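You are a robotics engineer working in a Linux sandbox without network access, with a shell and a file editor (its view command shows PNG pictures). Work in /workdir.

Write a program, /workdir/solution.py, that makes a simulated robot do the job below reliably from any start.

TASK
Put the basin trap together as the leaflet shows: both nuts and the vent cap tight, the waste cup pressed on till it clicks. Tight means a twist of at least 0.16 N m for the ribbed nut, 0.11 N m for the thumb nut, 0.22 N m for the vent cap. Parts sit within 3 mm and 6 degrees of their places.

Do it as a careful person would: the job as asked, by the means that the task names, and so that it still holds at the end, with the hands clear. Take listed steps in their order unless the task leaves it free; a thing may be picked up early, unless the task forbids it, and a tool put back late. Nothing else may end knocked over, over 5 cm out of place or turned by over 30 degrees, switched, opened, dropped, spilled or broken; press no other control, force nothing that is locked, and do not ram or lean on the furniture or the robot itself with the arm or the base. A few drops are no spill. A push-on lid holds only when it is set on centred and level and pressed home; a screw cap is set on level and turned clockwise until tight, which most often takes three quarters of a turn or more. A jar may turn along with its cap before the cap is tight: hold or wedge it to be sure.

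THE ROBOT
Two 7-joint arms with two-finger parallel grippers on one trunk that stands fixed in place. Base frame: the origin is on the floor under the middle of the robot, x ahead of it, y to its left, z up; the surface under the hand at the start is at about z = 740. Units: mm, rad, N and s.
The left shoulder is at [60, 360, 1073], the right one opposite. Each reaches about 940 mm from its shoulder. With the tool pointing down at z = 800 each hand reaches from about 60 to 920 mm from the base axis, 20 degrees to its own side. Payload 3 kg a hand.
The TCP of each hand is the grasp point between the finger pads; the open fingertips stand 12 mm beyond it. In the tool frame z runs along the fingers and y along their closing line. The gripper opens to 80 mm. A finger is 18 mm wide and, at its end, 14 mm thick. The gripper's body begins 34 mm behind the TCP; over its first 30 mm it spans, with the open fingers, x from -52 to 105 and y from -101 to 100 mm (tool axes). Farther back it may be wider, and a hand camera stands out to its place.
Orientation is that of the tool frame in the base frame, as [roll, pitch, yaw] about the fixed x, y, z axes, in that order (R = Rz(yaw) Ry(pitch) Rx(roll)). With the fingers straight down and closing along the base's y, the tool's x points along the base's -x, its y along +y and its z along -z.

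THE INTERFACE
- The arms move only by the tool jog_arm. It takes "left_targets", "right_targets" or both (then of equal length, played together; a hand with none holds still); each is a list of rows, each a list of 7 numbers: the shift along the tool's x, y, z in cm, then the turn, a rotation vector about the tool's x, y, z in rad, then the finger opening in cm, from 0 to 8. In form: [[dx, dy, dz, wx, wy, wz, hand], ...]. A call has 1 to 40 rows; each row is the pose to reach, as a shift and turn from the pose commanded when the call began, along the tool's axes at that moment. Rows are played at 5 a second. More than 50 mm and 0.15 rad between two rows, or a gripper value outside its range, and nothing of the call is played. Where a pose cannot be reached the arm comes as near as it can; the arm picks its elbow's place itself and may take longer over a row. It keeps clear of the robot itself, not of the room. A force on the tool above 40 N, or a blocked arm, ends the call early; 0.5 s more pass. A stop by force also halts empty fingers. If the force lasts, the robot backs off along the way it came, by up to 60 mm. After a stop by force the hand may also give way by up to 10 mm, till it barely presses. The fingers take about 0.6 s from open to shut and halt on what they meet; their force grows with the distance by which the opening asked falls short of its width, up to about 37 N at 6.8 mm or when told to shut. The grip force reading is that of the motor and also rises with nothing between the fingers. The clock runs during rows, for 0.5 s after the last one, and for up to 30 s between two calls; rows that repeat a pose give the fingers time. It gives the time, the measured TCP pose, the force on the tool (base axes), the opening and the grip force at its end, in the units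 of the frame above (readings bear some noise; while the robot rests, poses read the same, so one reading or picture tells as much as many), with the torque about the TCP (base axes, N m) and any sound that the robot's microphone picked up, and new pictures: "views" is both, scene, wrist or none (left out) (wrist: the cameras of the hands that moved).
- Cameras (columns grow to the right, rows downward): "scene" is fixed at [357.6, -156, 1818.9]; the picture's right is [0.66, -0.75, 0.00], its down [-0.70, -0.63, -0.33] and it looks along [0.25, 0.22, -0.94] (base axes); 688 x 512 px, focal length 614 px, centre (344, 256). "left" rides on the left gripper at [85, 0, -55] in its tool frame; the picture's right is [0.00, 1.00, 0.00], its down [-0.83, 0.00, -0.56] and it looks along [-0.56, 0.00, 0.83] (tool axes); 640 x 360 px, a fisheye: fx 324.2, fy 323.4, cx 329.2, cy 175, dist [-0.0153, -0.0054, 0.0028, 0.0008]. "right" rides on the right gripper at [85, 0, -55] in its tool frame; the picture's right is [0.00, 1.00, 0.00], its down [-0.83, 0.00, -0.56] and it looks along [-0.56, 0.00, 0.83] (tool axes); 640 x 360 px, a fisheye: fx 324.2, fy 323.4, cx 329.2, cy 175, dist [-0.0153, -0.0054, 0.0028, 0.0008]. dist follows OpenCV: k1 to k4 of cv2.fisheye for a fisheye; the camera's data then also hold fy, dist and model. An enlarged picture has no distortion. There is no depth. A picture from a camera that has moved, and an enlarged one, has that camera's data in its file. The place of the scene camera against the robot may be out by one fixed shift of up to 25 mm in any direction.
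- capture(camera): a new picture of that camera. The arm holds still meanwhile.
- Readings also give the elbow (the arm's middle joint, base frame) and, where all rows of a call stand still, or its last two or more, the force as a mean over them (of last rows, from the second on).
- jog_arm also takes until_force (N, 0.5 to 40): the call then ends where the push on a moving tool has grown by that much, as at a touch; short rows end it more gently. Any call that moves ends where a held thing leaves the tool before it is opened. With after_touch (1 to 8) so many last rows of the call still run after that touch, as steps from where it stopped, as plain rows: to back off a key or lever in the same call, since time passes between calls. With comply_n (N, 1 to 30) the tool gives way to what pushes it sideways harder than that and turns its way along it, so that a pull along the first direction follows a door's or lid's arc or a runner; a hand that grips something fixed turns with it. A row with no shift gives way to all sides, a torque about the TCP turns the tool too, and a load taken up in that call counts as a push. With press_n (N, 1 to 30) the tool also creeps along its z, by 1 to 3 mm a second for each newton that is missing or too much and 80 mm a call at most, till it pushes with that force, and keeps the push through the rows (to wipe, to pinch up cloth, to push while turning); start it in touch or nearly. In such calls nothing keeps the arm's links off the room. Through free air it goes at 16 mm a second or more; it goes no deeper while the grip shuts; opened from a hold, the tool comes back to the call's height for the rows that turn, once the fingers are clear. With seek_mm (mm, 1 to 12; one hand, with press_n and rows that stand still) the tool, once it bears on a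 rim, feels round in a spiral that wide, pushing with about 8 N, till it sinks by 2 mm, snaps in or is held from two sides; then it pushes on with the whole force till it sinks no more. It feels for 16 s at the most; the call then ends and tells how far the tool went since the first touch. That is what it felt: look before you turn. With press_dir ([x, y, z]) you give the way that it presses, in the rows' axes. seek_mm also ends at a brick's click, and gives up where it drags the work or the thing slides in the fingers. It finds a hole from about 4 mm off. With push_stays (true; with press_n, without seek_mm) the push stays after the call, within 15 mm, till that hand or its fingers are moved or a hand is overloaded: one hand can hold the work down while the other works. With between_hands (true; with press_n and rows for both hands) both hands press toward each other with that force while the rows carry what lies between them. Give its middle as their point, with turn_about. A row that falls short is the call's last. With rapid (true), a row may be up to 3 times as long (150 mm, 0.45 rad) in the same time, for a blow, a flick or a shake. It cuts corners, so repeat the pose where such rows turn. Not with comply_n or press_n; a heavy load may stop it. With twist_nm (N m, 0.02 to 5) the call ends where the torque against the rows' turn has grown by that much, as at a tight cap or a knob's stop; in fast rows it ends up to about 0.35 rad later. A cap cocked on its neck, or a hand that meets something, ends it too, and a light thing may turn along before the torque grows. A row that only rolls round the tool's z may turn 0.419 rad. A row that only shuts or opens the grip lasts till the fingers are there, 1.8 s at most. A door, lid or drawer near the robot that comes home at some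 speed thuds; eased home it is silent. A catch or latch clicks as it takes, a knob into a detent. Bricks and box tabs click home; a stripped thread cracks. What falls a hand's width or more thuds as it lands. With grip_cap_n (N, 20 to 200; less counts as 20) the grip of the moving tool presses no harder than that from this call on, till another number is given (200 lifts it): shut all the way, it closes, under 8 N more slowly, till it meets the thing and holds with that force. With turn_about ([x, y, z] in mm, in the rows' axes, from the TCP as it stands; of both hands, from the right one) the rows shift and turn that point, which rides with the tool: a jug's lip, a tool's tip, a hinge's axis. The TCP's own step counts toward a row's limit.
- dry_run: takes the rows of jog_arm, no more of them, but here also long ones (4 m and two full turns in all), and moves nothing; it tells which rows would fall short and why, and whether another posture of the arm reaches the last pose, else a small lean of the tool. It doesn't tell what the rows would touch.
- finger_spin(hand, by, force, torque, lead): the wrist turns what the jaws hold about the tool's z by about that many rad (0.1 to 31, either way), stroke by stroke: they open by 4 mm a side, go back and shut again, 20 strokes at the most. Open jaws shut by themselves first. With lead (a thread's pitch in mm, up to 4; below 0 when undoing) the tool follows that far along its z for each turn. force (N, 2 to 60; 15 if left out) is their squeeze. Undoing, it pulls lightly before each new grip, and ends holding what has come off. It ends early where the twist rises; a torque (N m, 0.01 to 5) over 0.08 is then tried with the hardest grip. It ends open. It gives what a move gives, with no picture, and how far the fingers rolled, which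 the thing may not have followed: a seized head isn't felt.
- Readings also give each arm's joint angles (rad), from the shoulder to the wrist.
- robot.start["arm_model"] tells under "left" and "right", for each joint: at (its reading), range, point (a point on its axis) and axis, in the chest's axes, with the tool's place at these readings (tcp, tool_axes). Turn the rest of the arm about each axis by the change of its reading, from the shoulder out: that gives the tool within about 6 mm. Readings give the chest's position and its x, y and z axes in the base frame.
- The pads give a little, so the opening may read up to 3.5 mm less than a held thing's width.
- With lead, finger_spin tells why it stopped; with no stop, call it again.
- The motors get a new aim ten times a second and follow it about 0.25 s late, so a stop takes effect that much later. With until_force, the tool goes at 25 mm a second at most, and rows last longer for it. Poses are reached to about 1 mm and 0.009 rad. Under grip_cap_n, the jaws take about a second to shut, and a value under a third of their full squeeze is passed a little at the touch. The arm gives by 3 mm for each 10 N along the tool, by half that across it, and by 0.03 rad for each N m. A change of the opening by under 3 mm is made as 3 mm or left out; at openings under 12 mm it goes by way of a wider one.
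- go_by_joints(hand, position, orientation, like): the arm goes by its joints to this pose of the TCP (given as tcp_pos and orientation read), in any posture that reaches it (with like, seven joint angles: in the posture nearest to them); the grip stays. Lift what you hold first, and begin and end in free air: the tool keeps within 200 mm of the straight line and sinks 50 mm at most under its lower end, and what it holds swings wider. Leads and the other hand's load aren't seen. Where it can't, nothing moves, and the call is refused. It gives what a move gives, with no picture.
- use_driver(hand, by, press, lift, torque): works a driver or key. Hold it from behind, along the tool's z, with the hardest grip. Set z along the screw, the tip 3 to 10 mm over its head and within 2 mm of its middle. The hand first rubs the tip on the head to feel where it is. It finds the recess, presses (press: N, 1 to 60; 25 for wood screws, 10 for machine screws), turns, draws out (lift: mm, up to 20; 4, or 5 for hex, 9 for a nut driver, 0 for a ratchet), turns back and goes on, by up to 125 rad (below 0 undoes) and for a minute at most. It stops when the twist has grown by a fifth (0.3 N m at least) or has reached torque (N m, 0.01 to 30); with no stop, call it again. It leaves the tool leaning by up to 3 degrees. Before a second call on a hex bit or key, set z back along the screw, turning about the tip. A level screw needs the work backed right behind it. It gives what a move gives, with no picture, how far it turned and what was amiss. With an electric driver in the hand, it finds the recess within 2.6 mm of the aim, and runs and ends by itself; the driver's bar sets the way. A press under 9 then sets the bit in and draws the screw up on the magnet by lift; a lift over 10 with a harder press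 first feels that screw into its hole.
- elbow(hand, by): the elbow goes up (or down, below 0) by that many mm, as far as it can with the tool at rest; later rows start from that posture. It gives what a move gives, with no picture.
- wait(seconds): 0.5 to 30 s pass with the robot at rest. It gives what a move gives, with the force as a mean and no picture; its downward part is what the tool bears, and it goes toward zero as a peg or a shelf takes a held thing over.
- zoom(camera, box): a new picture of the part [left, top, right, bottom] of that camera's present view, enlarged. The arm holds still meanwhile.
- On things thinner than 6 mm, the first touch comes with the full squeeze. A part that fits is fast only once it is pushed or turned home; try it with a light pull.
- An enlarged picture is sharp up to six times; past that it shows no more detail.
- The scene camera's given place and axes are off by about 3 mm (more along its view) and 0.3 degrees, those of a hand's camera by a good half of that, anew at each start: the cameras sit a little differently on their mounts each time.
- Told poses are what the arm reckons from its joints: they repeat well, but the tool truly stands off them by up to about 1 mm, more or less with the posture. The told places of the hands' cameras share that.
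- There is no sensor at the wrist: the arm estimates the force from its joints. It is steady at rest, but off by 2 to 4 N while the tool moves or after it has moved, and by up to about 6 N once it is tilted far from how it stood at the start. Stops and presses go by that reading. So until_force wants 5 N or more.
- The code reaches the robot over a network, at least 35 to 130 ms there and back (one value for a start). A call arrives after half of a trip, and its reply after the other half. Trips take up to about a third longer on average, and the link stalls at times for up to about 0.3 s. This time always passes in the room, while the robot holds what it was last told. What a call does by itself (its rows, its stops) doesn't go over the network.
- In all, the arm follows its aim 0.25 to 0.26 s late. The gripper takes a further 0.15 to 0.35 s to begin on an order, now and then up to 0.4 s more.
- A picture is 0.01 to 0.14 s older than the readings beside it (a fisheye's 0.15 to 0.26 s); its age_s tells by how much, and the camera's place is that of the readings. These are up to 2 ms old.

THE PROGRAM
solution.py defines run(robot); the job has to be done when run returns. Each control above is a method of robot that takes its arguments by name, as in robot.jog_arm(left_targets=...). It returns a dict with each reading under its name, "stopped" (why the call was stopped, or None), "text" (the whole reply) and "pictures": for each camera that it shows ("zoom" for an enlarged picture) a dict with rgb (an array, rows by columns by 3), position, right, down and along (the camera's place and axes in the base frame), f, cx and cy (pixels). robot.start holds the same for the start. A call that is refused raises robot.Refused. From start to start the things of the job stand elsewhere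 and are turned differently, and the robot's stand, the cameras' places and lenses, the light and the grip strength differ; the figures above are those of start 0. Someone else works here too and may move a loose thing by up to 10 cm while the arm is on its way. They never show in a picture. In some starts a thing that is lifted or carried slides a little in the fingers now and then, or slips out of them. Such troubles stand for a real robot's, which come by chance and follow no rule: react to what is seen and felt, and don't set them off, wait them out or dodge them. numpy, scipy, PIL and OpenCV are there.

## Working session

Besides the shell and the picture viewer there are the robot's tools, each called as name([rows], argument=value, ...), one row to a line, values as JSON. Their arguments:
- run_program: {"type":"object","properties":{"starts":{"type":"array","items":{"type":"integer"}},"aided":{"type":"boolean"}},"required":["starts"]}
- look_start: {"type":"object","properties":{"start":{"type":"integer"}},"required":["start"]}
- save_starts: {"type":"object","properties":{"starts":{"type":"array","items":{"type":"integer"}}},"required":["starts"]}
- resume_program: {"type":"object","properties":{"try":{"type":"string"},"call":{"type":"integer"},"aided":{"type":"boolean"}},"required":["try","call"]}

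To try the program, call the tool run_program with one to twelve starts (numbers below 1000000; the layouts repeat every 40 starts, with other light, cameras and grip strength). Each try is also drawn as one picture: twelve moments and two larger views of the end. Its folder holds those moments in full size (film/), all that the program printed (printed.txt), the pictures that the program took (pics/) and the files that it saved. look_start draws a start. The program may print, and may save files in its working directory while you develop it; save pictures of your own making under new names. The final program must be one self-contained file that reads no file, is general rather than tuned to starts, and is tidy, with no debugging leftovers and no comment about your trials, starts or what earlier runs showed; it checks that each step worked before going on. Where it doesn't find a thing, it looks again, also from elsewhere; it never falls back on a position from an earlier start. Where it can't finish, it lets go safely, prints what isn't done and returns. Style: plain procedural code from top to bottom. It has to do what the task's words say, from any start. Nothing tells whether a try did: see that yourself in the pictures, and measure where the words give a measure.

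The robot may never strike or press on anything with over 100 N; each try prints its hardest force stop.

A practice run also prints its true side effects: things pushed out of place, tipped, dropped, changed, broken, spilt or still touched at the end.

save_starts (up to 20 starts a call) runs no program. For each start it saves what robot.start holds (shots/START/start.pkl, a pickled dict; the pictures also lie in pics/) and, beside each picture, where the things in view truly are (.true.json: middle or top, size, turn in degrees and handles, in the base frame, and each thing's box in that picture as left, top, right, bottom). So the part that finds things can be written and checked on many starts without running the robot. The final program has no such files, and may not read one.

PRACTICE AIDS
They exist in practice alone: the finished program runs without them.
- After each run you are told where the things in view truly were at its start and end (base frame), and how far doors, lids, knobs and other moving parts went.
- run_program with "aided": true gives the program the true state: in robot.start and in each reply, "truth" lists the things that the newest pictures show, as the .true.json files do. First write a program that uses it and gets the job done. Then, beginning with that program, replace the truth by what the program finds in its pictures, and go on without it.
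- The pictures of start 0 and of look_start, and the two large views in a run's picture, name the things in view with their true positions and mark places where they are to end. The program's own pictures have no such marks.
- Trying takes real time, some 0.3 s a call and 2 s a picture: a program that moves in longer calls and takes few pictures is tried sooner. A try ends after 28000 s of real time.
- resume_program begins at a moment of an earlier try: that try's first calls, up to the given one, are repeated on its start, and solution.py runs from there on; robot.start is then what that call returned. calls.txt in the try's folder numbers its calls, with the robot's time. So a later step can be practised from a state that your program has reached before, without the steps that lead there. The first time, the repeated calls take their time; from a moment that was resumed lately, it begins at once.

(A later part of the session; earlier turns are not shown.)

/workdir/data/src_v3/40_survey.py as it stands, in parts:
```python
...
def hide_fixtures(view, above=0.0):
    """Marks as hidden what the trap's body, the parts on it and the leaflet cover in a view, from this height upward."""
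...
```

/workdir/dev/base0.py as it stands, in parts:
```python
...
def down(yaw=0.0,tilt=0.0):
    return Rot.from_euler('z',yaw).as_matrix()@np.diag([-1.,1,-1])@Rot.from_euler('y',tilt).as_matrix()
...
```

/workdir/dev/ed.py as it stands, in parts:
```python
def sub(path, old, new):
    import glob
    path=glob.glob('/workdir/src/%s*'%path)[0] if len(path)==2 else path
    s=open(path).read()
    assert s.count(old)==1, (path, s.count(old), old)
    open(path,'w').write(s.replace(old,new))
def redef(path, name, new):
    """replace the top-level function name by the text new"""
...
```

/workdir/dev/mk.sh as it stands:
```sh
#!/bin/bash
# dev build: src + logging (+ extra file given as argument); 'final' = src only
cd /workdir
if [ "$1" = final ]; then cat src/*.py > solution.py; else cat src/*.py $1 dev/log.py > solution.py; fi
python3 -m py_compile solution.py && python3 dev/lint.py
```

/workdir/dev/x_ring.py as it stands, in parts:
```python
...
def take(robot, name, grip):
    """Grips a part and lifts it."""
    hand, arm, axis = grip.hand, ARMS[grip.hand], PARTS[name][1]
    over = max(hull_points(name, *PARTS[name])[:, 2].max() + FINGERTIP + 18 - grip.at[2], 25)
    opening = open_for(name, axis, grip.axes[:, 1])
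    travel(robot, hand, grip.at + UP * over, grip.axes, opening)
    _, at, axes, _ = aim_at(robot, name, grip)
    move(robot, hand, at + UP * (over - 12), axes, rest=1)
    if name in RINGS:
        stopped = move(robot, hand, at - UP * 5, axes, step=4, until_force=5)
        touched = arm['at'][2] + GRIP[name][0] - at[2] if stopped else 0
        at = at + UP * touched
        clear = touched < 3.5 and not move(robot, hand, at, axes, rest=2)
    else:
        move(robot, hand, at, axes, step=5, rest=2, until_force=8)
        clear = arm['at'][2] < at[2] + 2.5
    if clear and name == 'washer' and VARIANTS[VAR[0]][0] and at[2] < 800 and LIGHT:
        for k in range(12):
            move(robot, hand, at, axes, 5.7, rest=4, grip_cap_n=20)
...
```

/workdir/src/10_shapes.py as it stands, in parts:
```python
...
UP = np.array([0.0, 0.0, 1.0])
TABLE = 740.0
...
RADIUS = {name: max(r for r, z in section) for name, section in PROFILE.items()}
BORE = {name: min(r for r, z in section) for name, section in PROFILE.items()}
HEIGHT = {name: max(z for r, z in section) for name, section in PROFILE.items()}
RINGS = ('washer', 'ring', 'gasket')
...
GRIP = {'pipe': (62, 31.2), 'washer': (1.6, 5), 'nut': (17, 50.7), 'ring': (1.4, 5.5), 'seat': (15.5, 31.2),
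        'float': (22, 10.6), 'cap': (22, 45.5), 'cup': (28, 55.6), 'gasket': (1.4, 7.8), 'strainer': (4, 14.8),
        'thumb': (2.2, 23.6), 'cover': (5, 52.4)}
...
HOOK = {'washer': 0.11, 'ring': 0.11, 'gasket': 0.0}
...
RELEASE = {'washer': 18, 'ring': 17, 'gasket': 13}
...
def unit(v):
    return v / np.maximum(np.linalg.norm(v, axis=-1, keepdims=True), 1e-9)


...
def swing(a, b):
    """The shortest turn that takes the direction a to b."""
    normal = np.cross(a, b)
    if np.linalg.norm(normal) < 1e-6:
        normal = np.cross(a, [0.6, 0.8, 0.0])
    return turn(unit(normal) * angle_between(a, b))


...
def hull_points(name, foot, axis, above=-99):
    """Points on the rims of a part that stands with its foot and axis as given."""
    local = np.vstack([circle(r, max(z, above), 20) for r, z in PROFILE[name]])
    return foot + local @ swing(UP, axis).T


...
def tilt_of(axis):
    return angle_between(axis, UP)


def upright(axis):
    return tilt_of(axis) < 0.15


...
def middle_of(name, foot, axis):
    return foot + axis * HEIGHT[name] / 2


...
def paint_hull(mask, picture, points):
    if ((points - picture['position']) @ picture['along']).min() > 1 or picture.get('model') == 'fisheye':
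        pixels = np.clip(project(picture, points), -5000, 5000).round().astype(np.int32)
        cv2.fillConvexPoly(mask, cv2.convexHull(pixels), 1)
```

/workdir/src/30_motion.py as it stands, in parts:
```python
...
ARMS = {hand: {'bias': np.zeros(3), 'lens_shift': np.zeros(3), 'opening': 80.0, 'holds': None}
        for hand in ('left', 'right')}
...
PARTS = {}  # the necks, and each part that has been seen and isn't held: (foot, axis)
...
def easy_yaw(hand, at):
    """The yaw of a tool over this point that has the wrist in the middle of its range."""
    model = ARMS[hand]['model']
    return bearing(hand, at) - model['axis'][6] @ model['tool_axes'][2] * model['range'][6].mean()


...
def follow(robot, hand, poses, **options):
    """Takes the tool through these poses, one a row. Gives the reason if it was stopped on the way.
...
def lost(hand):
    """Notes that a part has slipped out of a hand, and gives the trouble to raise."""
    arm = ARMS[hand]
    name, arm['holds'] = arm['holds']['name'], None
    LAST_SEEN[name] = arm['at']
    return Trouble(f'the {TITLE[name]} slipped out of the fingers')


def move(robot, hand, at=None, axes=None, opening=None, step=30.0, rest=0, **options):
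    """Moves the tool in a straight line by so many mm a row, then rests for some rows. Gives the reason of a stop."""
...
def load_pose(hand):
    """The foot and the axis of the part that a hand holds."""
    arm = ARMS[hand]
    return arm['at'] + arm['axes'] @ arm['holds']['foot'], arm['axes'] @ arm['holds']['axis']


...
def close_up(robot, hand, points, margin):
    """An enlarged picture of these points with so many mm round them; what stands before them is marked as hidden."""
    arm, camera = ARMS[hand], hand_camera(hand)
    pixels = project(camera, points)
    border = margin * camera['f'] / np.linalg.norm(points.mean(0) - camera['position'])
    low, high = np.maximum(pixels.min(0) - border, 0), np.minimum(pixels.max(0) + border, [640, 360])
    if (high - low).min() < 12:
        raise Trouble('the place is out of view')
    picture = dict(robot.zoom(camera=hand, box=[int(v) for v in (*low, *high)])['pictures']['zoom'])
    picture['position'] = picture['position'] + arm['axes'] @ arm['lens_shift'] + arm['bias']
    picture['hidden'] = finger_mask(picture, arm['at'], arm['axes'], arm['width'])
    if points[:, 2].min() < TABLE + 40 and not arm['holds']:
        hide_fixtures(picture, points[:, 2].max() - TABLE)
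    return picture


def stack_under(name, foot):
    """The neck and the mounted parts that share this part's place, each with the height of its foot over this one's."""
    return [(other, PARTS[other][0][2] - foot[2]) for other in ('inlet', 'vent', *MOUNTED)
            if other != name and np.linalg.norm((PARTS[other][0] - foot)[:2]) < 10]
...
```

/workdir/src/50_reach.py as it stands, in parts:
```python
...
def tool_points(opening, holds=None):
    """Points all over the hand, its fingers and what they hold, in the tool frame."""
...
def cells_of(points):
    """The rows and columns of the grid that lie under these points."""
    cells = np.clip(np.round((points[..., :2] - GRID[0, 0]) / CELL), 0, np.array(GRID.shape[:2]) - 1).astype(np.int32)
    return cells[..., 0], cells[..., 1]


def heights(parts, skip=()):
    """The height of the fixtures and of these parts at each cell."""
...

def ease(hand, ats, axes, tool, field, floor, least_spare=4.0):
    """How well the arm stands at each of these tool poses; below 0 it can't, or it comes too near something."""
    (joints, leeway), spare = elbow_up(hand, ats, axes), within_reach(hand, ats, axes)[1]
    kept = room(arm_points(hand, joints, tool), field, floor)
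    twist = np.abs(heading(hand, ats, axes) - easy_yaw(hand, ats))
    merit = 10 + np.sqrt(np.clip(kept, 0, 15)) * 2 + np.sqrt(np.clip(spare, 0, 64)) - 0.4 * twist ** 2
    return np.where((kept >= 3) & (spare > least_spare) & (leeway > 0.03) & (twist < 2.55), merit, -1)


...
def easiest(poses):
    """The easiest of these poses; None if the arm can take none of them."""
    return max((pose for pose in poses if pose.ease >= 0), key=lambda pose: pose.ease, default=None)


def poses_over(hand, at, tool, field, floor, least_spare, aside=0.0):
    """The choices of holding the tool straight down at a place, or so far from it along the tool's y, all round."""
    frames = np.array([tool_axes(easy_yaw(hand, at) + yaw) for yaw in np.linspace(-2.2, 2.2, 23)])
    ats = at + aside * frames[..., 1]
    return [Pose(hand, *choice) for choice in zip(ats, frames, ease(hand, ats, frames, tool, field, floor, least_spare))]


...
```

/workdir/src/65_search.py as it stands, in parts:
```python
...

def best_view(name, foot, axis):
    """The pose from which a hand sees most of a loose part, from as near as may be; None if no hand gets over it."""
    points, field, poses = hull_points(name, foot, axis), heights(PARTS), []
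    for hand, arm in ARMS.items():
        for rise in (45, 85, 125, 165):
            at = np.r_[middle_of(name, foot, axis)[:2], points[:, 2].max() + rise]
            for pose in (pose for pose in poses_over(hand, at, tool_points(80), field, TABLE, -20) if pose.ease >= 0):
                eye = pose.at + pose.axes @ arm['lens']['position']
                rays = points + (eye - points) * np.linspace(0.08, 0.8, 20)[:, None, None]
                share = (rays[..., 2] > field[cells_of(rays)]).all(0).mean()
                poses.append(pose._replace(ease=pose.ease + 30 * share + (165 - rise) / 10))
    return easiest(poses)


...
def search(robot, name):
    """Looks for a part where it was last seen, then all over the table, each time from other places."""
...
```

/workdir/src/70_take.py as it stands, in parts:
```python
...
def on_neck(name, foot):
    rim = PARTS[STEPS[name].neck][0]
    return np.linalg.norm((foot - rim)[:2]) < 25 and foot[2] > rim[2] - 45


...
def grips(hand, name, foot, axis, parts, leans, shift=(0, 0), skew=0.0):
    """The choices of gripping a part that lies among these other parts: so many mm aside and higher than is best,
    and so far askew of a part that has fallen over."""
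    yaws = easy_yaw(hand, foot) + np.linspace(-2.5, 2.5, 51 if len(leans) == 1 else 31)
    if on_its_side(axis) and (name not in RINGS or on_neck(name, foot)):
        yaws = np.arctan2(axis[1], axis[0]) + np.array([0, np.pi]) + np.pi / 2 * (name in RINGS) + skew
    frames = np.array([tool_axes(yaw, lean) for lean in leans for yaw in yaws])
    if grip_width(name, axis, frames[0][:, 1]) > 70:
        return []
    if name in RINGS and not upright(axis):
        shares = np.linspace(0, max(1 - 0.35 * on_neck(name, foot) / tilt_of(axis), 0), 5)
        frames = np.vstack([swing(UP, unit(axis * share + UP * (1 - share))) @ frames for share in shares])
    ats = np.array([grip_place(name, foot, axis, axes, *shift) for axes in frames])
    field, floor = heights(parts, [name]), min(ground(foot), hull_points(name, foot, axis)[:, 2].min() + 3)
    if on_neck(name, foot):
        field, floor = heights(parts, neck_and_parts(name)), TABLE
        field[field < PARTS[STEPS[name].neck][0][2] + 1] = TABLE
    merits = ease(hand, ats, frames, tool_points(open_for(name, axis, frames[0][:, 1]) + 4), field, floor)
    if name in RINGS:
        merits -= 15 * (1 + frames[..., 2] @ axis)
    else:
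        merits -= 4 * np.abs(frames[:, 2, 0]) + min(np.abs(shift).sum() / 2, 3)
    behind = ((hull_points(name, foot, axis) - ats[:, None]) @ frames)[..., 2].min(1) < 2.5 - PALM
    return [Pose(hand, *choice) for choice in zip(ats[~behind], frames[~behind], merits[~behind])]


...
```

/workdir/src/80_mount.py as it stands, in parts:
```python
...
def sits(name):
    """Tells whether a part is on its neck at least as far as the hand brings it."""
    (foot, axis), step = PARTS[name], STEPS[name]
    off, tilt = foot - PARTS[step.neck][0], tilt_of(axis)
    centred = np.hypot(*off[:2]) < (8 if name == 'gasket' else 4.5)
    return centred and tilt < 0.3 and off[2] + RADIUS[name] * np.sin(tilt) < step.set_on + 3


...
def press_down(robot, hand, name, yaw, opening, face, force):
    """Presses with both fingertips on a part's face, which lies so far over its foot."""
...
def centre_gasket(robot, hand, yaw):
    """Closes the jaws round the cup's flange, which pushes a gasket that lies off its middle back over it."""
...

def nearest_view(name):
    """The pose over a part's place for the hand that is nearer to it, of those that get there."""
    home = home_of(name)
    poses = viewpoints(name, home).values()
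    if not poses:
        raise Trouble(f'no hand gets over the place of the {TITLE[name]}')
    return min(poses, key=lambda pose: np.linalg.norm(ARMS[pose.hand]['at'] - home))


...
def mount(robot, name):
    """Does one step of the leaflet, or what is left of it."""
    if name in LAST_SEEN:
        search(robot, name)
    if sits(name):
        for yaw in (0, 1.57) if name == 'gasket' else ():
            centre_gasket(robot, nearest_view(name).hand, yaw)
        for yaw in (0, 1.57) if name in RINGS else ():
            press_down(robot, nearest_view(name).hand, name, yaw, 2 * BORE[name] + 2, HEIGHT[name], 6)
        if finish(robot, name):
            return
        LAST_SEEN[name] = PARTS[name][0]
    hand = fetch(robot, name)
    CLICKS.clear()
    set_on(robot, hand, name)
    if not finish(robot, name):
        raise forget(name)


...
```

```bash
cd /workdir; awk -F'[][ ]' '$2>=312 && $2<=335' runs/044_start179/log.txt | cut -c1-200 | head -30; ls runs/044_start179 | grep -v "fit_\|view_" | tr '\n' ' '; sed -n 1,140p src/20_fit.py
```

```text
[312 t571] take<fetch  l [450.3 199.2 814.6] w 32.0 F [0.5 2.1 1.8]  
[313 t572] take<fetch  l [450.3 199.4 838.7] w 32.0 F [0.7 0.6 0.1]  
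[314 t574] travel<set_on  l [560.2 179.  949. ] w 0.0 F [0.4 0.7 0.5]  ['stopped in row 6 (left hand): the held thing left the tool; the commanded pose is now the measured one']
[314 t574] !! TROUBLE in mount the inlet pipe slipped out of the fingers
[314 t574] == mount pipe
[314 t574] == search pipe
[321 t585]   -> pipe[567, -254, 740]0.37 washer[481, 351, 740]0.92 nut[580, 419, 740]0.79 ring[683, 560, 757]0.81 seat[486, 134, 740]0.91 float[468, -185, 740]0.96 cap[573, -276, 740]0.93 cup[546, 271
[323 t592]   FIT 59 examine pipe [566.53  80.28 754.92] d(tool) [ 2.7 -2.5  0.9] tilt [18.6 54.2] up 90 share 0.88 sup 53 col 0.85  true [571.0, 123.0, 756.0] tilt 90
[323 t592]   FIT 60 examine pipe [573.87 164.96 755.47] d(tool) [-4.2  0.2  0.3] tilt [-18.5 -54.2] up 90 share 0.99 sup 86 col 0.88  true [571.0, 123.0, 756.0] tilt 90
[323 t592]   FIT 61 examine pipe [575.61 164.14 753.74] d(tool) [13.4 -3.4  2.2] tilt [-11.7 -56.1] up 89 share 0.49 sup -22 col 0.73  true [571.0, 123.0, 756.0] tilt 90
[323 t592]   FIT 62 examine pipe [576.21 149.77 738.76] d(tool) [-6.6  0.5  1.3] tilt [-0.2 -0.2] up 0 share 0.27 sup -91 col 0.45  true [571.0, 123.0, 756.0] tilt 90
[323 t592]   FIT 63 examine pipe [577.79 150.59 738.14] d(tool) [-7.7  1.9  1.9] tilt [-0.2 -1.2] up 1 share 0.29 sup -87 col 0.45  true [571.0, 123.0, 756.0] tilt 90
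[323 t592]   FIT 64 examine pipe [566.83 151.03 823.94] d(tool) [ 2.5 -2.2  1.1] tilt [0.2 0.2] up 180 share 0.25 sup -96 col 0.39  true [571.0, 123.0, 756.0] tilt 90
[323 t592]   FIT 65 examine pipe [547.27 145.93 816.37] d(tool) [ 18.4 -14.7   8.6] tilt [-17.   12.2] up 159 share 0.52 sup -32 col 0.72  true [571.0, 123.0, 756.0] tilt 90
[323 t592]   FIT 66 examine pipe [573.87 164.96 755.47] d(tool) [-4.2  0.2  0.3] tilt [-18.5 -54.2] up 90 share 0.99 sup 86 col 0.88  true [571.0, 123.0, 756.0] tilt 90
[323 t592]   FIT 67 examine pipe [566.53  80.28 754.92] d(tool) [ 2.7 -2.5  0.9] tilt [18.6 54.2] up 90 share 0.88 sup 53 col 0.85  true [571.0, 123.0, 756.0] tilt 90
[323 t592]   FIT 68 examine pipe [565.56  80.27 754.86] d(tool) [-20.4   0.4   1.2] tilt [15.6 55.1] up 89 share 0.49 sup -33 col 0.82  true [571.0, 123.0, 756.0] tilt 90
[323 t592]   -> (array([573.87, 164.96, 756.38]), array([-0.09, -1.  , -0.01]))
[323 t592] == bring pipe
[323 t592]   -> False
[323 t592] !! TROUBLE in mount no hand gets at the inlet pipe
[323 t592] == mount pipe
[323 t592] == search pipe
[330 t610]   -> washer[481, 352, 740]0.89 nut[580, 419, 740]0.76 ring[684, 560, 757]0.82 seat[486, 134, 740]0.95 float[468, -185, 740]0.95 cap[573, -277, 740]0.94 cup[546, 271, 740]0.85 gasket[689, 39
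[332 t617]   FIT 69 examine pipe [566.75  80.51 754.94] d(tool) [ 2.6 -2.2  0.9] tilt [18.4 54.3] up 90 share 0.87 sup 50 col 0.83  true [571.0, 123.0, 756.0] tilt 90
[332 t617]   FIT 70 examine pipe [574.12 165.18 755.45] d(tool) [-4.3  0.4  0.4] tilt [-18.4 -54.3] up 90 share 0.99 sup 85 col 0.90  true [571.0, 123.0, 756.0] tilt 90
[332 t617]   FIT 71 examine pipe [576.49 163.89 752.48] d(tool) [11.6 -2.8  3.5] tilt [ -9.9 -56.4] up 89 share 0.41 sup -40 col 0.76  true [571.0, 123.0, 756.0] tilt 90
[332 t617]   FIT 72 examine pipe [567.77 151.27 823.21] d(tool) [4.7 2.6 1.8] tilt [ 0.1 -0.2] up 180 share 0.26 sup -96 col 0.40  true [571.0, 123.0, 756.0] tilt 90
[332 t617]   FIT 73 examine pipe [548.05 146.17 816.  ] d(tool) [ 20.7 -10.    8.9] tilt [-17.   11.7] up 159 share 0.51 sup -37 col 0.73  true [571.0, 123.0, 756.0] tilt 90
[332 t617]   FIT 74 examine pipe [578.23 150.13 737.17] d(tool) [-4.4  5.4  2.9] tilt [-0.1  0.2] up 0 share 0.28 sup -91 col 0.45  true [571.0, 123.0, 756.0] tilt 90
calls.pkl calls.txt film film.png log.txt pics printed.txt solution.py state_117.pkl state_134.pkl state_180.pkl state_197.pkl state_243.pkl state_260.pkl state_306.pkl state_314.pkl state_323.pkl state_332.pkl state_341.pkl state_52.pkl state_70.pkl # ---------------------------------------------------------------- measuring a part by its edges

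# A measured pose, the share of the part's outline that lies on edges of the picture, and how much more of all its
# edges is borne out than not.
Fit = namedtuple('Fit', 'foot axis share support')


def in_sight(points, eye, stack):
    """Which points are seen from eye past a stack of parts, each given by its name and the height of its foot."""
    section = np.zeros((3200, 320), np.uint8)
    for name, height in stack:
        cv2.fillPoly(section, [np.round((np.array(PROFILE[name]) + [0, height + 160]) * 10).astype(np.int32)], 1)
    section = cv2.erode(section, np.ones((3, 3), np.uint8))
    rays = points[:, None] + unit(eye - points)[:, None] * np.geomspace(0.3, 90, 160)[:, None]
    rows = np.clip((rays[..., 2] + 160.05) * 10, 0, 3199).astype(int)
    columns = np.clip((np.hypot(rays[..., 0], rays[..., 1]) + 0.05) * 10, 0, 319).astype(int)
    return ~section[rows, columns].any(1)


def visible_edges(name, eye, above, stack):
    """Points, tangents and weights of the edges seen from eye, in the part's frame. Outlines weigh 1, creases less."""
    section = np.array(PROFILE[name], float)
    points, tangents, weights = [], [], []
    for i, (r, z) in enumerate(section):
        r_next, z_next = section[(i + 1) % len(section)]
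        sides = unit(np.array([section[i] - section[i - 1], [r_next - r, z_next - z]]))
        if r > 1 and sides[0] @ sides[1] < 0.95:
            radial = circle(1, 0, int(24 + 2.5 * r))
            rim = radial * r + UP * z
            facing = [((radial * dz - UP * dr) * (eye - rim)).sum(1) > 0 for dr, dz in sides]
            convex = sides[0, 0] * sides[1, 1] > sides[0, 1] * sides[1, 0]
            keep = facing[0] | facing[1] if convex else facing[0] & facing[1]
            points.append(rim[keep])
            tangents.append(np.cross(UP, radial)[keep])
            weights.append(np.where(facing[0] ^ facing[1], 1.0, 0.4 if convex else 0.15)[keep])
        if r > 1 and r_next == r and z_next - z > 4 and np.hypot(*eye[:2]) > r + 1:
            heights = np.arange(z + 1, z_next - 0.5, 1.5)
            for sign in (-1, 1):
                a = np.arctan2(eye[1], eye[0]) + sign * np.arccos(r / np.hypot(*eye[:2]))
                points.append([r * np.cos(a), r * np.sin(a), 0] + np.outer(heights, UP))
                tangents.append(np.tile(UP, (len(heights), 1)))
                weights.append(np.full(len(heights), 0.15 if name in ('nut', 'cap', 'thumb', 'inlet', 'vent') else 1.0))
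    points, tangents, weights = np.vstack(points), np.vstack(tangents), np.concatenate(weights)
    keep = in_sight(points, eye, [(name, 0), *stack]) & (points[:, 2] >= above)
    return points[keep], tangents[keep], weights[keep]


def edge_maps(rgb):
    """The smoothed picture; for twelve directions, how clearly each pixel lies on an edge across it (0 to 1); the grain."""
    smooth = cv2.GaussianBlur(np.sqrt(rgb.astype(np.float32)) * 16, (0, 0), 1.1)
    gx, gy = cv2.Sobel(smooth, -1, 1, 0) / 8, cv2.Sobel(smooth, -1, 0, 1) / 8
    xx, xy, yy = (cv2.GaussianBlur(m.sum(2), (0, 0), 0.8) for m in (gx * gx, gx * gy, gy * gy))
    grain = float(np.median(np.sqrt(xx + yy)))
    across = [np.sqrt(np.abs(xx * c * c + 2 * xy * c * s + yy * s * s))
              for c, s in ((float(np.cos(a)), float(np.sin(a))) for a in np.arange(12) * np.pi / 12)]
    clear = [np.maximum(across[k] - across[(k + 6) % 12] - 0.6 * grain, 0) for k in range(12)]
    return smooth, [m / (m + 1.0 + grain) for m in clear], grain


def spread_maps(maps, width):
    """The edge maps with their edges widened by so many pixels, and how many times smaller they are made."""
    shrink = max(1, int(width / 1.5))
    size = 2 * int(width * 0.6) + 1
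    wide = [cv2.dilate(m, np.ones((size, size), np.uint8))[::shrink, ::shrink] for m in maps]
    return np.array([np.pad(cv2.GaussianBlur(m, (0, 0), 0.6 * width / shrink), 1) for m in wide]), shrink


def fit_part(picture, name, foot, axis=UP, sideways=6.0, depth=4.0, tilt=0.0, above=-12, stack=()):
    """Lays a part's edges over those of an enlarged picture, searching so far round the given pose."""
    if 'edges' not in picture:
        picture['edges'] = edge_maps(picture['rgb'])
    smooth, maps, grain = picture['edges']
    hidden = np.pad(picture['hidden'][3:-3, 3:-3], 3, constant_values=1)
    limit = np.array(hidden.shape[::-1]) - 1
    frame = swing(UP, axis)
    top = foot + axis * HEIGHT[name]
    sight = swing(UP, unit(top - picture['position']))
    px_per_mm = picture['f'] / ((top - picture['position']) @ picture['along'])
    span = np.array([sideways, sideways, depth, tilt, tilt])
    lever = max(RADIUS[name], 0.5 * (HEIGHT[name] - max(above, 0)))
    per_mm = np.array([1, 1, np.linalg.norm(top - picture['position']) / lever, 1.5 / lever, 1.5 / lever])

    def poses(x):
        return top + x[:, :3] @ sight.T, frame @ turn(np.c_[x[:, 3:], np.zeros(len(x))])

    def pixels(x, points):
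        tops, frames = poses(x)
        return project(picture, tops[:, None] + (points - UP * HEIGHT[name]) @ frames.transpose(0, 2, 1))

    def edges(x):
        tops, frames = poses(x[None])
        eye = (picture['position'] - tops[0]) @ frames[0] + UP * HEIGHT[name]
        points, tangents, weights = visible_edges(name, eye, above, stack)
        at = pixels(x[None], points)[0]
        normals = unit(pixels(x[None], points + 0.1 * tangents)[0] - at)[:, ::-1] * [1, -1]
        u, v = np.clip(at.round(), 0, limit).astype(int).T
        keep = hidden[v, u] == 0
        return points[keep], normals[keep], weights[keep]

    def scores(x, seen, spread):
        (points, normals, weights), (wide, shrink) = seen, spread
        bins = np.round(np.arctan2(normals[:, 1], normals[:, 0]) * 12 / np.pi).astype(int) % 12
        at = np.clip(pixels(x, points) / shrink + 1.5, 0, np.array(wide.shape[:0:-1]) - 1).astype(int)
        return wide[bins, at[..., 1], at[..., 0]] @ weights / max(weights.sum(), 1)

    def snap(x, seen, reach):
        points, normals, weights = seen
        at = pixels(x[None], points)[0]
        steps = np.arange(-reach - 1.5, reach + 1.6, 0.5)
        line = (at[:, None] + normals[:, None] * steps[:, None]).astype(np.float32)
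        along = normals[:, None, ::-1].astype(np.float32) * np.float32([1, -1])
        colours = sum(cv2.remap(smooth, line + k * along, None, cv2.INTER_LINEAR) for k in (-4, -2, 0, 2, 4)) / 5
        slope = np.linalg.norm(colours[:, 4:] - colours[:, :-4], axis=2) / 2
        before, here, after = slope[:, :-2], slope[:, 1:-1], slope[:, 2:]
        peaks = np.where((here >= before) & (here > after), here, 0)
        pick = np.arange(len(at)), (peaks * np.exp(-(steps[3:-3] / reach) ** 2)).argmax(1)
        shift = steps[3:-3][pick[1]] + 0.25 * (after - before)[pick] / np.maximum((2 * here - before - after)[pick], 1e-6)
        clear = np.clip(peaks[pick] / (0.5 + grain) - 0.7, 0, 1)
        return at + normals * np.where(clear > 0, shift, 0)[:, None], clear

    random = np.random.default_rng(0)
    cloud = random.uniform(-1, 1, (2500, 5)) * span * random.choice([0.3, 1, 1], (2500, 5))
    best = np.zeros(5)
    for blur in (1.6, 0.8, 0.4, 0.2, 0.1):
        if blur > 0.4 and (span / per_mm).max() < 3 * blur:
            continue
        spread = spread_maps(maps, max(blur * px_per_mm, 1.0))
        for _ in range(3):
            seen = edges(best)
            if len(seen[0]) < 15:
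                return Fit(foot, axis, 0.0, -99.0)
            leaders = cloud[np.argsort(-scores(cloud, seen, spread))[:30]]
            best = leaders[0]
            noise = random.normal(0, 1, (600, 5)) * np.minimum(blur * per_mm, span / 2)
            noise *= random.choice([0.3, 0.7, 1.5], (600, 1))
            cloud = np.clip(np.vstack([leaders, np.tile(leaders, (20, 1)) + noise]), -1.2 * span, 1.2 * span)
    seen = points, normals, weights = edges(best)
    if len(points) < 15:
        return Fit(foot, axis, 0.0, -99.0)
    for reach in (2.5, 2.0, 1.5):
```

```bash
cd /workdir; cat > dev/t_slips.py <<'EOF'
import glob,re,sys,pickle,numpy as np
for d in sorted(glob.glob('runs/0[34]*')):
    if int(d[5:8])<int(sys.argv[1]): continue
    try: L=open(d+'/log.txt').read().split('\n')
    except: continue
    for i,l in enumerate(L):
        m=re.search(r'TROUBLE in (mount|make_handy|clear_away) the (.*) slipped',l)
        if m:
            prev=[x for x in L[max(i-4,0):i] if re.search(r' w [\d.]+ F',x)][-1:]
            p=re.search(r'\] (\S+) +[lr] \[(.*?)\]',prev[0]) if prev else None
            nx=[x for x in L[i+1:i+200] if re.search(r'-> \(array|TROUBLE in mount',x)][:2]
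            print(d[5:].replace('start',''),m[2].ljust(12),p and p[1].ljust(18),p and [round(float(v)) for v in p[2].split()],'|',' | '.join(re.sub(r'array|[()]|\[\d+ t\d+\]|!! TROUBLE in mount','',x).strip()[:70] for x in nx[:1]))
EOF
python3 dev/t_slips.py 30
```

```text
030_40 vent cap     travel<set_on      [496, -212, 815] | -> [ 479.77, -203.81,  740.  ], [0., 0., 1.]
030_40 strainer     travel<set_on      [681, 285, 916] | the strainer is not to be seen
030_58 blue washer  travel<set_on      [787, 255, 903] | -> [796.74, 241.43, 757.  ], [0., 0., 1.]
032_58 drain cover  travel<set_on      [675, -14, 881] | the drain cover is not to be seen
037_50 thumb nut    travel<set_on      [436, -71, 979] | the thumb nut is not to be seen
039_53 thumb nut    travel<put_down    [694, -186, 887] | -> [ 711.42, -209.1 ,  744.98], [-0., -0.,  1.]
039_53 thumb nut    take<bring         [705, -212, 786] | -> [ 723.83, -219.76,  744.46], [-0., -0.,  1.]
039_83 thumb nut    travel<set_on      [450, -100, 862] | -> [446.76, -97.82, 740.  ], [0., 0., 1.]
042_121 red ring     travel<set_on      [606, -122, 942] | the red ring is not to be seen
042_122 valve seat   travel<put_down    [387, -102, 790] | -> [ 346.22, -111.59,  763.1 ], [ 0.  ,  0.01, -1.  ]
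042_123 thumb nut    travel<set_on      [449, -101, 896] | -> [ 410.05, -145.22,  752.  ], [ 0.,  0., -1.]
042_123 thumb nut    travel<put_down    [422, -42, 798] | -> [473.34, -78.74, 752.  ], [ 0.,  0., -1.]
042_123 thumb nut    travel<put_down    [422, -40, 787] | -> [439.55, -51.09, 740.  ], [0., 0., 1.]
042_125 strainer     take<fetch         [681, 454, 798] | -> [681.29, 454.42, 757.1 ], [-0.,  0.,  1.]
042_127 drain cover  take<fetch         [407, -382, 782] | -> [ 406.06, -380.79,  740.04], [-0., -0.,  1.]
042_130 waste cup    travel<set_on      [508, 70, 908] | -> [514.71, 125.74, 740.12], [-0.  ,  0.01,  1.  ]
043_136 blue washer  set_on<mount       [578, 110, 948] | -> [594.46, 112.24, 912.16], [ 0.71, -0.27,  0.65]
043_161 waste cup    travel<set_on      [563, 105, 861] | -> [537.55, 150.92, 740.07], [-0.,  0.,  1.]
043_161 drain cover  travel<set_on      [614, -345, 818] | -> [ 610.64, -385.51,  740.05], [ 0., -0.,  1.]
044_168 inlet pipe   travel<put_down    [568, 18, 856] | -> [581.58,  55.07, 755.89], [-0.38,  0.93,  0.  ]
044_168 blue washer  travel<put_down    [589, -45, 852] | -> [605.4 , -46.82, 740.06], [0., 0., 1.]
044_168 blue washer  travel<set_on      [632, -6, 951] | -> [522.38, -40.25, 740.  ], [0., 0., 1.]
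044_172 inlet pipe   travel<put_down    [518, 20, 861] | -> [530.84,  46.08, 756.38], [-0.53,  0.85, -0.01]
044_172 inlet pipe   take<bring         [499, 98, 784] | -> [531.41,  46.35, 756.44], [-0.53,  0.85, -0.01]
044_172 blue washer  travel<set_on      [533, -14, 914] | -> [551.09,   6.87, 740.08], [-0.,  0.,  1.]
044_172 blue washer  travel<put_down    [502, -86, 861] | -> [517.97, -60.79, 740.  ], [0., 0., 1.]
044_172 inlet pipe   travel<put_down    [518, 19, 861] | -> [520.96,  16.17, 755.8 ], [-1.  ,  0.02,  0.  ]
044_174 inlet pipe   travel<set_on      [482, -40, 867] | -> [452.32, -34.8 , 756.1 ], [-0.95,  0.31, -0.  ]
044_179 inlet pipe   travel<set_on      [560, 179, 949] | -> [573.87, 164.96, 756.38], [-0.09, -1.  , -0.01]
044_201 inlet pipe   travel<set_on      [418, 336, 839] | -> [416.28, 340.44, 740.09], [-0.,  0.,  1.]
044_201 inlet pipe   travel<put_down    [464, 14, 856] | -> [480.07,  24.72, 755.93], [-0.49,  0.87,  0.  ]
046_214 blue washer  travel<put_down    [573, -27, 927] | -> [ 542.28, -127.1 ,  740.06], [-0., -0.,  1.]
046_214 inlet pipe   take<fetch         [479, -41, 839] | -> [474.85, -43.97, 740.  ], [0., 0., 1.]
046_214 inlet pipe   travel<put_down    [635, 14, 968] | -> [639.41,  14.65, 834.36], [0., 0., 1.]
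046_214 blue washer  travel<put_down    [754, 30, 847] | -> [744.63,  21.28, 740.11], [-0.  ,  0.01,  1.  ]
046_241 inlet pipe   travel<set_on      [538, 78, 876] | -> [519.42, 114.17, 740.  ], [0., 0., 1.]
046_241 inlet pipe   take<fetch         [519, 115, 840] | -> [520.27, 115.26, 740.  ], [0., 0., 1.]
046_242 blue washer  travel<set_on      [443, -36, 885] | -> [441.06, -56.63, 740.09], [-0.,  0.,  1.]
```

```bash
cd /workdir; cat dev/t_mc.py; cat dev/t_grip.py | head -50; grep -n "BLOCKS" -A12 src/40_survey.py | sed -n 1,40p; cat dev/ed.py
```

```text
"""offline Monte Carlo of fallen parts: python3 dev/t_mc.py N layout..."""
import sys,io,contextlib; sys.path.insert(0,'dev')
from t_grip import *
def put(robot,d):
    a=ARMS[d.hand]; h,a['holds']=a['holds'],None; n=h['name']; ax=d.axes@h['axis']; mid=middle_of(n,d.at+d.axes@h['foot'],ax)
    t=RESTS[n][round(np.degrees(tilt_of(ax)))]; ax=leaning(t,np.arctan2(ax[1],ax[0])) if t>0.01 else UP
    if n in RINGS and ax[2]<-0.9: ax=UP
    PARTS[n]=laid(n,np.r_[mid[:2],740],ax),ax; print('-> %s %d]'%(mid[:2].round(),np.degrees(t)),end=' ')
L['put_down']=put
rng=np.random.default_rng(1); tot=bad=0
for i in map(int,sys.argv[2:]):
    setup(i)
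    with contextlib.redirect_stdout(io.StringIO()):
        for cur in STEPS: make_handy(None,cur)
    for cur in STEPS:
        keep=dict(PARTS); fx=dict(FIXTURES); pushed=list(PUSHED)
        tilts=sorted(set(RESTS[cur].round(3))) if cur not in RINGS else [0]
        for k in range(int(sys.argv[1])):
            t=rng.choice(tilts); ax=leaning(t,rng.uniform(0,6.28)) if t>0.01 else UP
            if cur in RINGS and ax[2]<-0.9: ax=UP
            field=heights(PARTS,[cur])
            while True:
                s=rng.uniform(0,.6); p=keep[cur][0]*(1-s)+home_of(cur)*s+rng.normal(0,55,3); p[2]=ground(p); foot=laid(cur,p,ax)
                pts=foot+SKIN[cur].reshape(-1,3)@swing(UP,ax).T
                if p[0]>FIXTURES['trap'][0][0]-240 and (field[cells_of(pts)]<=pts[:,2]+1).all(): break
            PARTS[cur]=foot,ax; out=io.StringIO(); ok=False
            with contextlib.redirect_stdout(out):
                for r in range(7):
                    if straight_grip(cur,*PARTS[cur],PARTS): ok=True; break
                    if not (bring(None,cur,PARTS) or make_room(None,cur)): break
            tot+=1; bad+=not ok
            if not ok or r>3: print(i,cur,'OK' if ok else 'FAIL',r,'from trap',(p-FIXTURES['trap'][0]).round(),'axis',ax,out.getvalue()[:330],flush=True)
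            PARTS.clear(); PARTS.update(keep); FIXTURES.update(fx); PUSHED[:]=pushed
        PARTS[cur]=home_of(cur),UP; MOUNTED.append(cur)
    MOUNTED.clear(); print('layout',i,FIXTURES['trap'][0][:2],'failed',bad,'of',tot,flush=True)
import sys,time,pickle; sys.path.insert(0,'dev')
from util import *; import cv2
L=lib('80'); globals().update(L)
np.set_printoptions(suppress=True,linewidth=220,precision=2)
class R: start=pickle.load(open('shots/11/start.pkl','rb'))
read_start(R)
FX=pickle.load(open('data/fixtures.pkl','rb'))
def fake_take(robot,name,g):
    print('[bring %s %s lean %.2f'%(name,g.hand,-np.arcsin(g.axes[2,0])),end=' '); ARMS[g.hand]['holds']=hold_of(name,*PARTS[name],g.at,g.axes); del PARTS[name]
def fake_put(robot,d):
    a=ARMS[d.hand]; h,a['holds']=a['holds'],None; foot=d.at+d.axes@h['foot']; ax=d.axes@h['axis']
    print('->',foot.round(),'tilt %.2f]'%tilt_of(ax),end=' '); PARTS[h['name']]=np.r_[foot[:2],740],UP
def fake_push(robot,place):
    if PUSHED: return False
    PUSHED.append('leaflet'); m,yaw=FIXTURES['leaflet']; sg=np.sign(((place-m)@turn(UP*yaw))[1]); p=placed('leaflet',[0,sg*-120,0]); a=-sg*60/300
    FIXTURES['leaflet']=p+turn(UP*a)@(m-p),yaw+a; print('[push]',end=' '); return True
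L['push_leaflet']=fake_push; L['take']=fake_take; L['put_down']=fake_put
def setup(i):
    d=sdata(i); T={NAMES[k]:t for k,t in d['truth'].items()}
    views=[as_view(p,p['at'],p['axes'],80) for p in d['pics']]; FIXTURES.update(FX[i]); PARTS.clear(); PUSHED.clear()
    BARE[:] = from_above(views, ['table'], TABLE) > 0.6
    for n in STEPS: PARTS[n]=np.r_[T[n]['centre'][:2],T[n]['foot_top_z'][0]],UP
    PARTS['inlet'], PARTS['vent'] = ((rim, UP) for rim in placed('trap', [(0, 45, 125), (0, -45, 145)]))
if __name__=='__main__':
  for i in [int(a) for a in sys.argv[1:]]:
    setup(i); t0=time.time()
    print(i,FIXTURES['trap'][0][:2],end=': ')
    for cur in STEPS: make_handy(None,cur)
    for cur in STEPS:
        g=straight_grip(cur,*PARTS[cur],PARTS)
        if not g:
            if not bring(None,cur,PARTS): print('[%s NO WAY]'%cur,end=' ')
        else:
            h,at,ax,_=g; j,_=elbow_up(h,at[None],ax[None]); sp=within_reach(h,at[None],ax[None])[1]; rm=room(arm_points(h,j,tool_points(open_for(cur)+4)),heights(PARTS,[cur]),PARTS[cur][0][2])
            print('%s:%s%s'%(cur[:4],h[0],'' if rm[0]>=9 and sp[0]>15 else '(room %d spare %d)'%(rm[0],sp[0])),end=' ')
        if cur=='thumb':
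            for h in ARMS: ARMS[h]['joints']=elbow_up(h,*[x[None] for x in resting_pose(h)])[0][0]
            for hand,holder in (('right','left'),('left','right')):
                w=easiest(over_neck(hand,'thumb',PARTS)) and side_holds(holder,hand)
                if w: print('(holder %s %d ways, dir %s)'%(holder,len(w),w[0][1][:,2]),end=' '); break
            else: print('(NO HOLDER)',end=' ')
        PARTS[cur]=home_of(cur),UP
        if not viewpoints(cur,home_of(cur)): print('[NO VIEW]',end=' ')
    print('%.0fs'%(time.time()-t0),flush=True)
30:BLOCKS = {
31-    'trap': [((-50, 50), (-110, 110), (0, 12)), ((-33, 33), (-51, 51), (0, 59)), ((-20, 20), (25, 66), (0, 122)),
32-             ((-22, 22), (-132, -45), (76, 128)), ((-20, 20), (-66, -25), (0, 145))],
33-    'board': [((-30, 30), (-145, 145), (0, 17))],
34-    'leaflet': [((-96 + 0.5 * z, 97), (-210, 210), (z, z + 5)) for z in range(0, 265, 5)],
35-}
36-CELL = 3.0
37-GRID = np.stack(np.meshgrid(np.arange(240, 1200, CELL), np.arange(-760, 860, CELL), indexing='ij'), -1)
38-BARE = np.zeros(GRID.shape[:2], bool)  # where the table top has been seen
39-
40-
41-def placed(name, points):
42-    """Points of a fixture's own frame in the base frame."""
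--
51:        x, y, z = BLOCKS[name][0]
52-        if (np.abs((point - middle) @ turn(UP * yaw))[:2] < [x[1], y[1]]).all():
53-            return TABLE + z[1]
54-    return TABLE
55-
56-
57-def tint_of(rgb):
58-    light = np.log(cv2.GaussianBlur(rgb.astype(np.float32), (0, 0), 0.6) + 10)
59-    return np.dstack([light[..., 1] - light[..., 0], light[..., 1] - light[..., 2], light[..., 1]])
60-
61-
62-def table_tint(rgb):
63-    """The tint that the green table top has in a wide picture."""
--
140:    for name, blocks in (('trap', BLOCKS['trap'][1:]), ('leaflet', BLOCKS['leaflet'])):
141-        for x, y, (low, high) in blocks:
142-            cuts = np.linspace(*y, 7)
143-            for piece in zip(cuts, cuts[1:]) if high > above else ():
144-                paint_hull(view['hidden'], view, placed(name, box_corners(x, piece, (max(low, above), high))))
145-    view['levels'] = {}
146-
147-
148-def outline_fit(views, name, foot, axis):
149-    """Shifts a part over the table to where its outline best bounds its colour in all views. Gives the foot and the fit."""
150-    rings = foot + SKIN[name] @ swing(UP, axis).T
151-    middle = middle_of(name, foot, axis)
def sub(path, old, new):
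    import glob
    path=glob.glob('/workdir/src/%s*'%path)[0] if len(path)==2 else path
    s=open(path).read()
    assert s.count(old)==1, (path, s.count(old), old)
    open(path,'w').write(s.replace(old,new))
def redef(path, name, new):
    """replace the top-level function name by the text new"""
    import glob, re
    path=glob.glob('/workdir/src/%s*'%path)[0]
    s=open(path).read()
    m=re.search(r'^def %s\(.*?(?=^\S|\Z)'%name, s[s.index('def %s('%name):].replace('def %s('%name,'def %s('%name,1), re.S|re.M)
    a=s.index('def %s('%name); rest=s[a+4:]; e=re.search(r'^\S',rest[rest.index('\n'):],re.M)
    b=a+4+rest.index('\n')+e.start() if e else len(s)
    open(path,'w').write(s[:a]+(new.strip('\n')+'\n\n\n' if new.strip() else '')+s[b:])
```

```bash
cd /workdir; rm -rf data/src_v4; cp -r src data/src_v4; python3 - <<'EOF'
import sys; sys.path.insert(0,'dev')
from ed import *
# release of rings
redef('70','let_go','''
def loosen(robot, hand):
    """Opens the jaws from a thin ring by only as much as frees it, and rubs it off the finger inside it, where it may cling.

    On a neck the hand goes from side to side for that, on the table down."""
    arm = ARMS[hand]
    name, arm['holds'] = arm['holds']['name'], None
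    at, axes = arm['aim'], arm['axes']
    move(robot, hand, at, axes, GRIP[name][1] + 3.6, rest=6)
    if on_neck(name, at - axes[:, 1] * 18) or on_neck(name, at + axes[:, 1] * 18):
        follow(robot, hand, [(at + axes[:, 0] * 1.3 * side, axes) for side in (1, 1, -1, -1, 1, 1, -1, -1, 0)])
    else:
        move(robot, hand, at - UP * 6, axes, step=2, until_force=6)


def let_go(robot, hand, rise):
    """Opens the jaws a little and draws the hand up by so many mm. A finger inside the gasket keeps off the cup's stud."""
    arm, holds = ARMS[hand], ARMS[hand]['holds']
    at, axes, name = arm['at'], arm['axes'], holds and holds['name']
    if HOOK.get(name):
        loosen(robot, hand)
    arm['holds'] = None
    move(robot, hand, at, axes, RELEASE.get(name, arm['width'] + 13), rest=6)
    if name == 'gasket':
        at = at - axes[:, 1] * np.sign(holds['foot'][1])
        move(robot, hand, at, axes)
    move(robot, hand, at + UP * rise, axes, step=8)
''')
sub('70',"""    name, arm['holds'] = arm['holds']['name'], None
    at, axes = arm['aim'], arm['axes']
    move(robot, hand, at, axes, GRIP[name][1] + 3.6, rest=6)
    if on_neck(name, at - axes[:, 1] * 18) or on_neck(name, at + axes[:, 1] * 18):
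""","""    at, axes, foot = arm['aim'], arm['axes'], load_pose(hand)[0]
    name, arm['holds'] = arm['holds']['name'], None
    move(robot, hand, at, axes, GRIP[name][1] + 3.6, rest=6)
    if on_neck(name, foot):
""")
# on-neck re-pinch with the tool straight down
sub('70',"""    if name in RINGS and not upright(axis):
        shares = np.linspace(0, max(1 - 0.35 * on_neck(name, foot) / tilt_of(axis), 0), 5)
        frames = np.vstack([swing(UP, unit(axis * share + UP * (1 - share))) @ frames for share in shares])
""","""    if name in RINGS and not upright(axis) and not on_neck(name, foot):
        frames = np.vstack([swing(UP, unit(axis * share + UP * (1 - share))) @ frames for share in np.linspace(0, 1, 5)])
""")
# sits
sub('80',"""    return centred and tilt < 0.3 and off[2] + RADIUS[name] * np.sin(tilt) < step.set_on + 3""",
"""    return centred and (tilt < 0.3 or name in RINGS) and off[2] + RADIUS[name] * np.sin(tilt) < step.set_on + 3""")
sub('80',"""        for yaw in (0, 1.57) if name == 'gasket' else ():
            centre_gasket(robot, nearest_view(name).hand, yaw)
        for yaw in (0, 1.57) if name in RINGS else ():
            press_down(robot, nearest_view(name).hand, name, yaw, 2 * BORE[name] + 2, HEIGHT[name], 6)
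""","""        if name in RINGS:
            settle_ring(robot, nearest_view(name).hand, name)
""")
sub('80',"""def nearest_view(name):""",'''def settle_ring(robot, hand, name):
    """Pushes down a ring that has jammed on its neck: from two directions, both slanting to the way it is tilted."""
    foot, axis = PARTS[name]
    first = (np.arctan2(axis[1], axis[0]) + np.pi / 4 - easy_yaw(hand, foot)) % (np.pi / 2)
    for yaw in (first, first - np.pi / 2) if name == 'gasket' else ():
        centre_gasket(robot, hand, yaw)
    for yaw in (first - np.pi / 2, first):
        press_down(robot, hand, name, yaw, 2 * BORE[name] + 2, HEIGHT[name], 6)


def nearest_view(name):''')
# neighbours that stand before a loose part
sub('30',"""        hide_fixtures(picture, points[:, 2].max() - TABLE)
""","""        hide_fixtures(picture, points[:, 2].max() - TABLE)
        middle, eye = points.mean(0)[:2], picture['position'][:2]
        for name, (foot, axis) in PARTS.items():
            place = middle_of(name, foot, axis)[:2]
            if np.linalg.norm(place - middle) > 15 and np.linalg.norm(place - eye) < np.linalg.norm(middle - eye):
                paint_hull(picture['hidden'], picture, hull_points(name, foot, axis))
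""")
sub('50',"""def ease(hand, ats""",'''def share_in_view(hand, ats, axes, points, field):
    """For each of these tool poses, the share of the points that the hand's camera sees over what stands about."""
    eyes = ats + axes @ ARMS[hand]['lens']['position']
    rays = points + (eyes[:, None, None] - points) * np.linspace(0.08, 0.8, 16)[:, None, None]
    return (rays[..., 2] > field[cells_of(rays)]).all(1).mean(1)


def ease(hand, ats''')
redef('65','best_view','''
def best_view(name, foot, axis):
    """The pose from which a hand sees most of a loose part, from as near as may be; None if no hand gets over it."""
    points, field, poses = hull_points(name, foot, axis), heights(PARTS), []
    for hand in ARMS:
        for rise in (45, 85, 125, 165):
            at = np.r_[middle_of(name, foot, axis)[:2], points[:, 2].max() + rise]
            for pose in (pose for pose in poses_over(hand, at, tool_points(80), field, TABLE, -20) if pose.ease >= 0):
                share = share_in_view(hand, pose.at[None], pose.axes[None], points, field)[0]
                poses.append(pose._replace(ease=pose.ease + 30 * share + (165 - rise) / 10))
    return easiest(poses)
''')
sub('70',"""    if name in RINGS:
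        merits -= 15 * (1 + frames[..., 2] @ axis)
""","""    merits -= 6 * (1 - share_in_view(hand, ats + UP * 30, frames, hull_points(name, foot, axis)[::7], field))
    if name in RINGS:
        merits -= 15 * (1 + frames[..., 2] @ axis)
""")
EOF
dev/mk.sh final; python3 dev/t_grip.py 3 15 18 0 7
```

```text
unused: []
longest line 125
3 [591. -79.]: [push] pipe:l wash:l nut:l ring:l seat:r floa:r cap:r cup:l gask:l stra:l [thumb NO WAY] (holder left 6 ways, dir [-0.1  -0.99 -0.07]) cove:r 14s
15 [687.  71.]: [bring seat right lean 0.20 -> [540. -40. 740.] tilt 0.00] pipe:l wash:l nut:l ring:l seat:l floa:l cap:l cup:l gask:l stra:l thum:l (holder left 6 ways, dir [-0.1  -0.99 -0.07]) cove:r 10s
18 [786.  71.]: [bring seat right lean -0.00 -> [630.  80. 740.] tilt 0.00] [bring float right lean 0.30 -> [ 630. -100.  740.] tilt 0.00] [bring cap right lean -0.00 -> [ 630. -190.  740.] tilt 0.00] [bring cup left lean -0.70 -> [690. 320. 740.] tilt 0.00] pipe:l wash:l nut:l ring:l seat:l floa:l cap:l(room 21 spare 9) cup:l gask:l stra:l thum:l (holder right 2 ways, dir [ 0.91 -0.41 -0.07]) cove:l 23s
0 [690.  71.]: [bring float left lean 0.60 -> [510. -10. 740.] tilt 0.00] [bring thumb left lean -0.00 -> [570. 140. 740.] tilt 0.00] pipe:l wash:l nut:l ring:l seat:r floa:l cap:l cup:l gask:l stra:l thum:l (holder left 6 ways, dir [-0.21 -0.98 -0.07]) cove:r 12s
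7 [ 537. -229.]: [bring seat right lean 0.60 -> [ 420. -280.  740.] tilt 0.00] pipe:l wash:l nut:l ring:r seat:r floa:r cap:r cup:l gask:r stra:l thum:l (holder left 6 ways, dir [-0.41 -0.91 -0.07]) cove:r 9s
```

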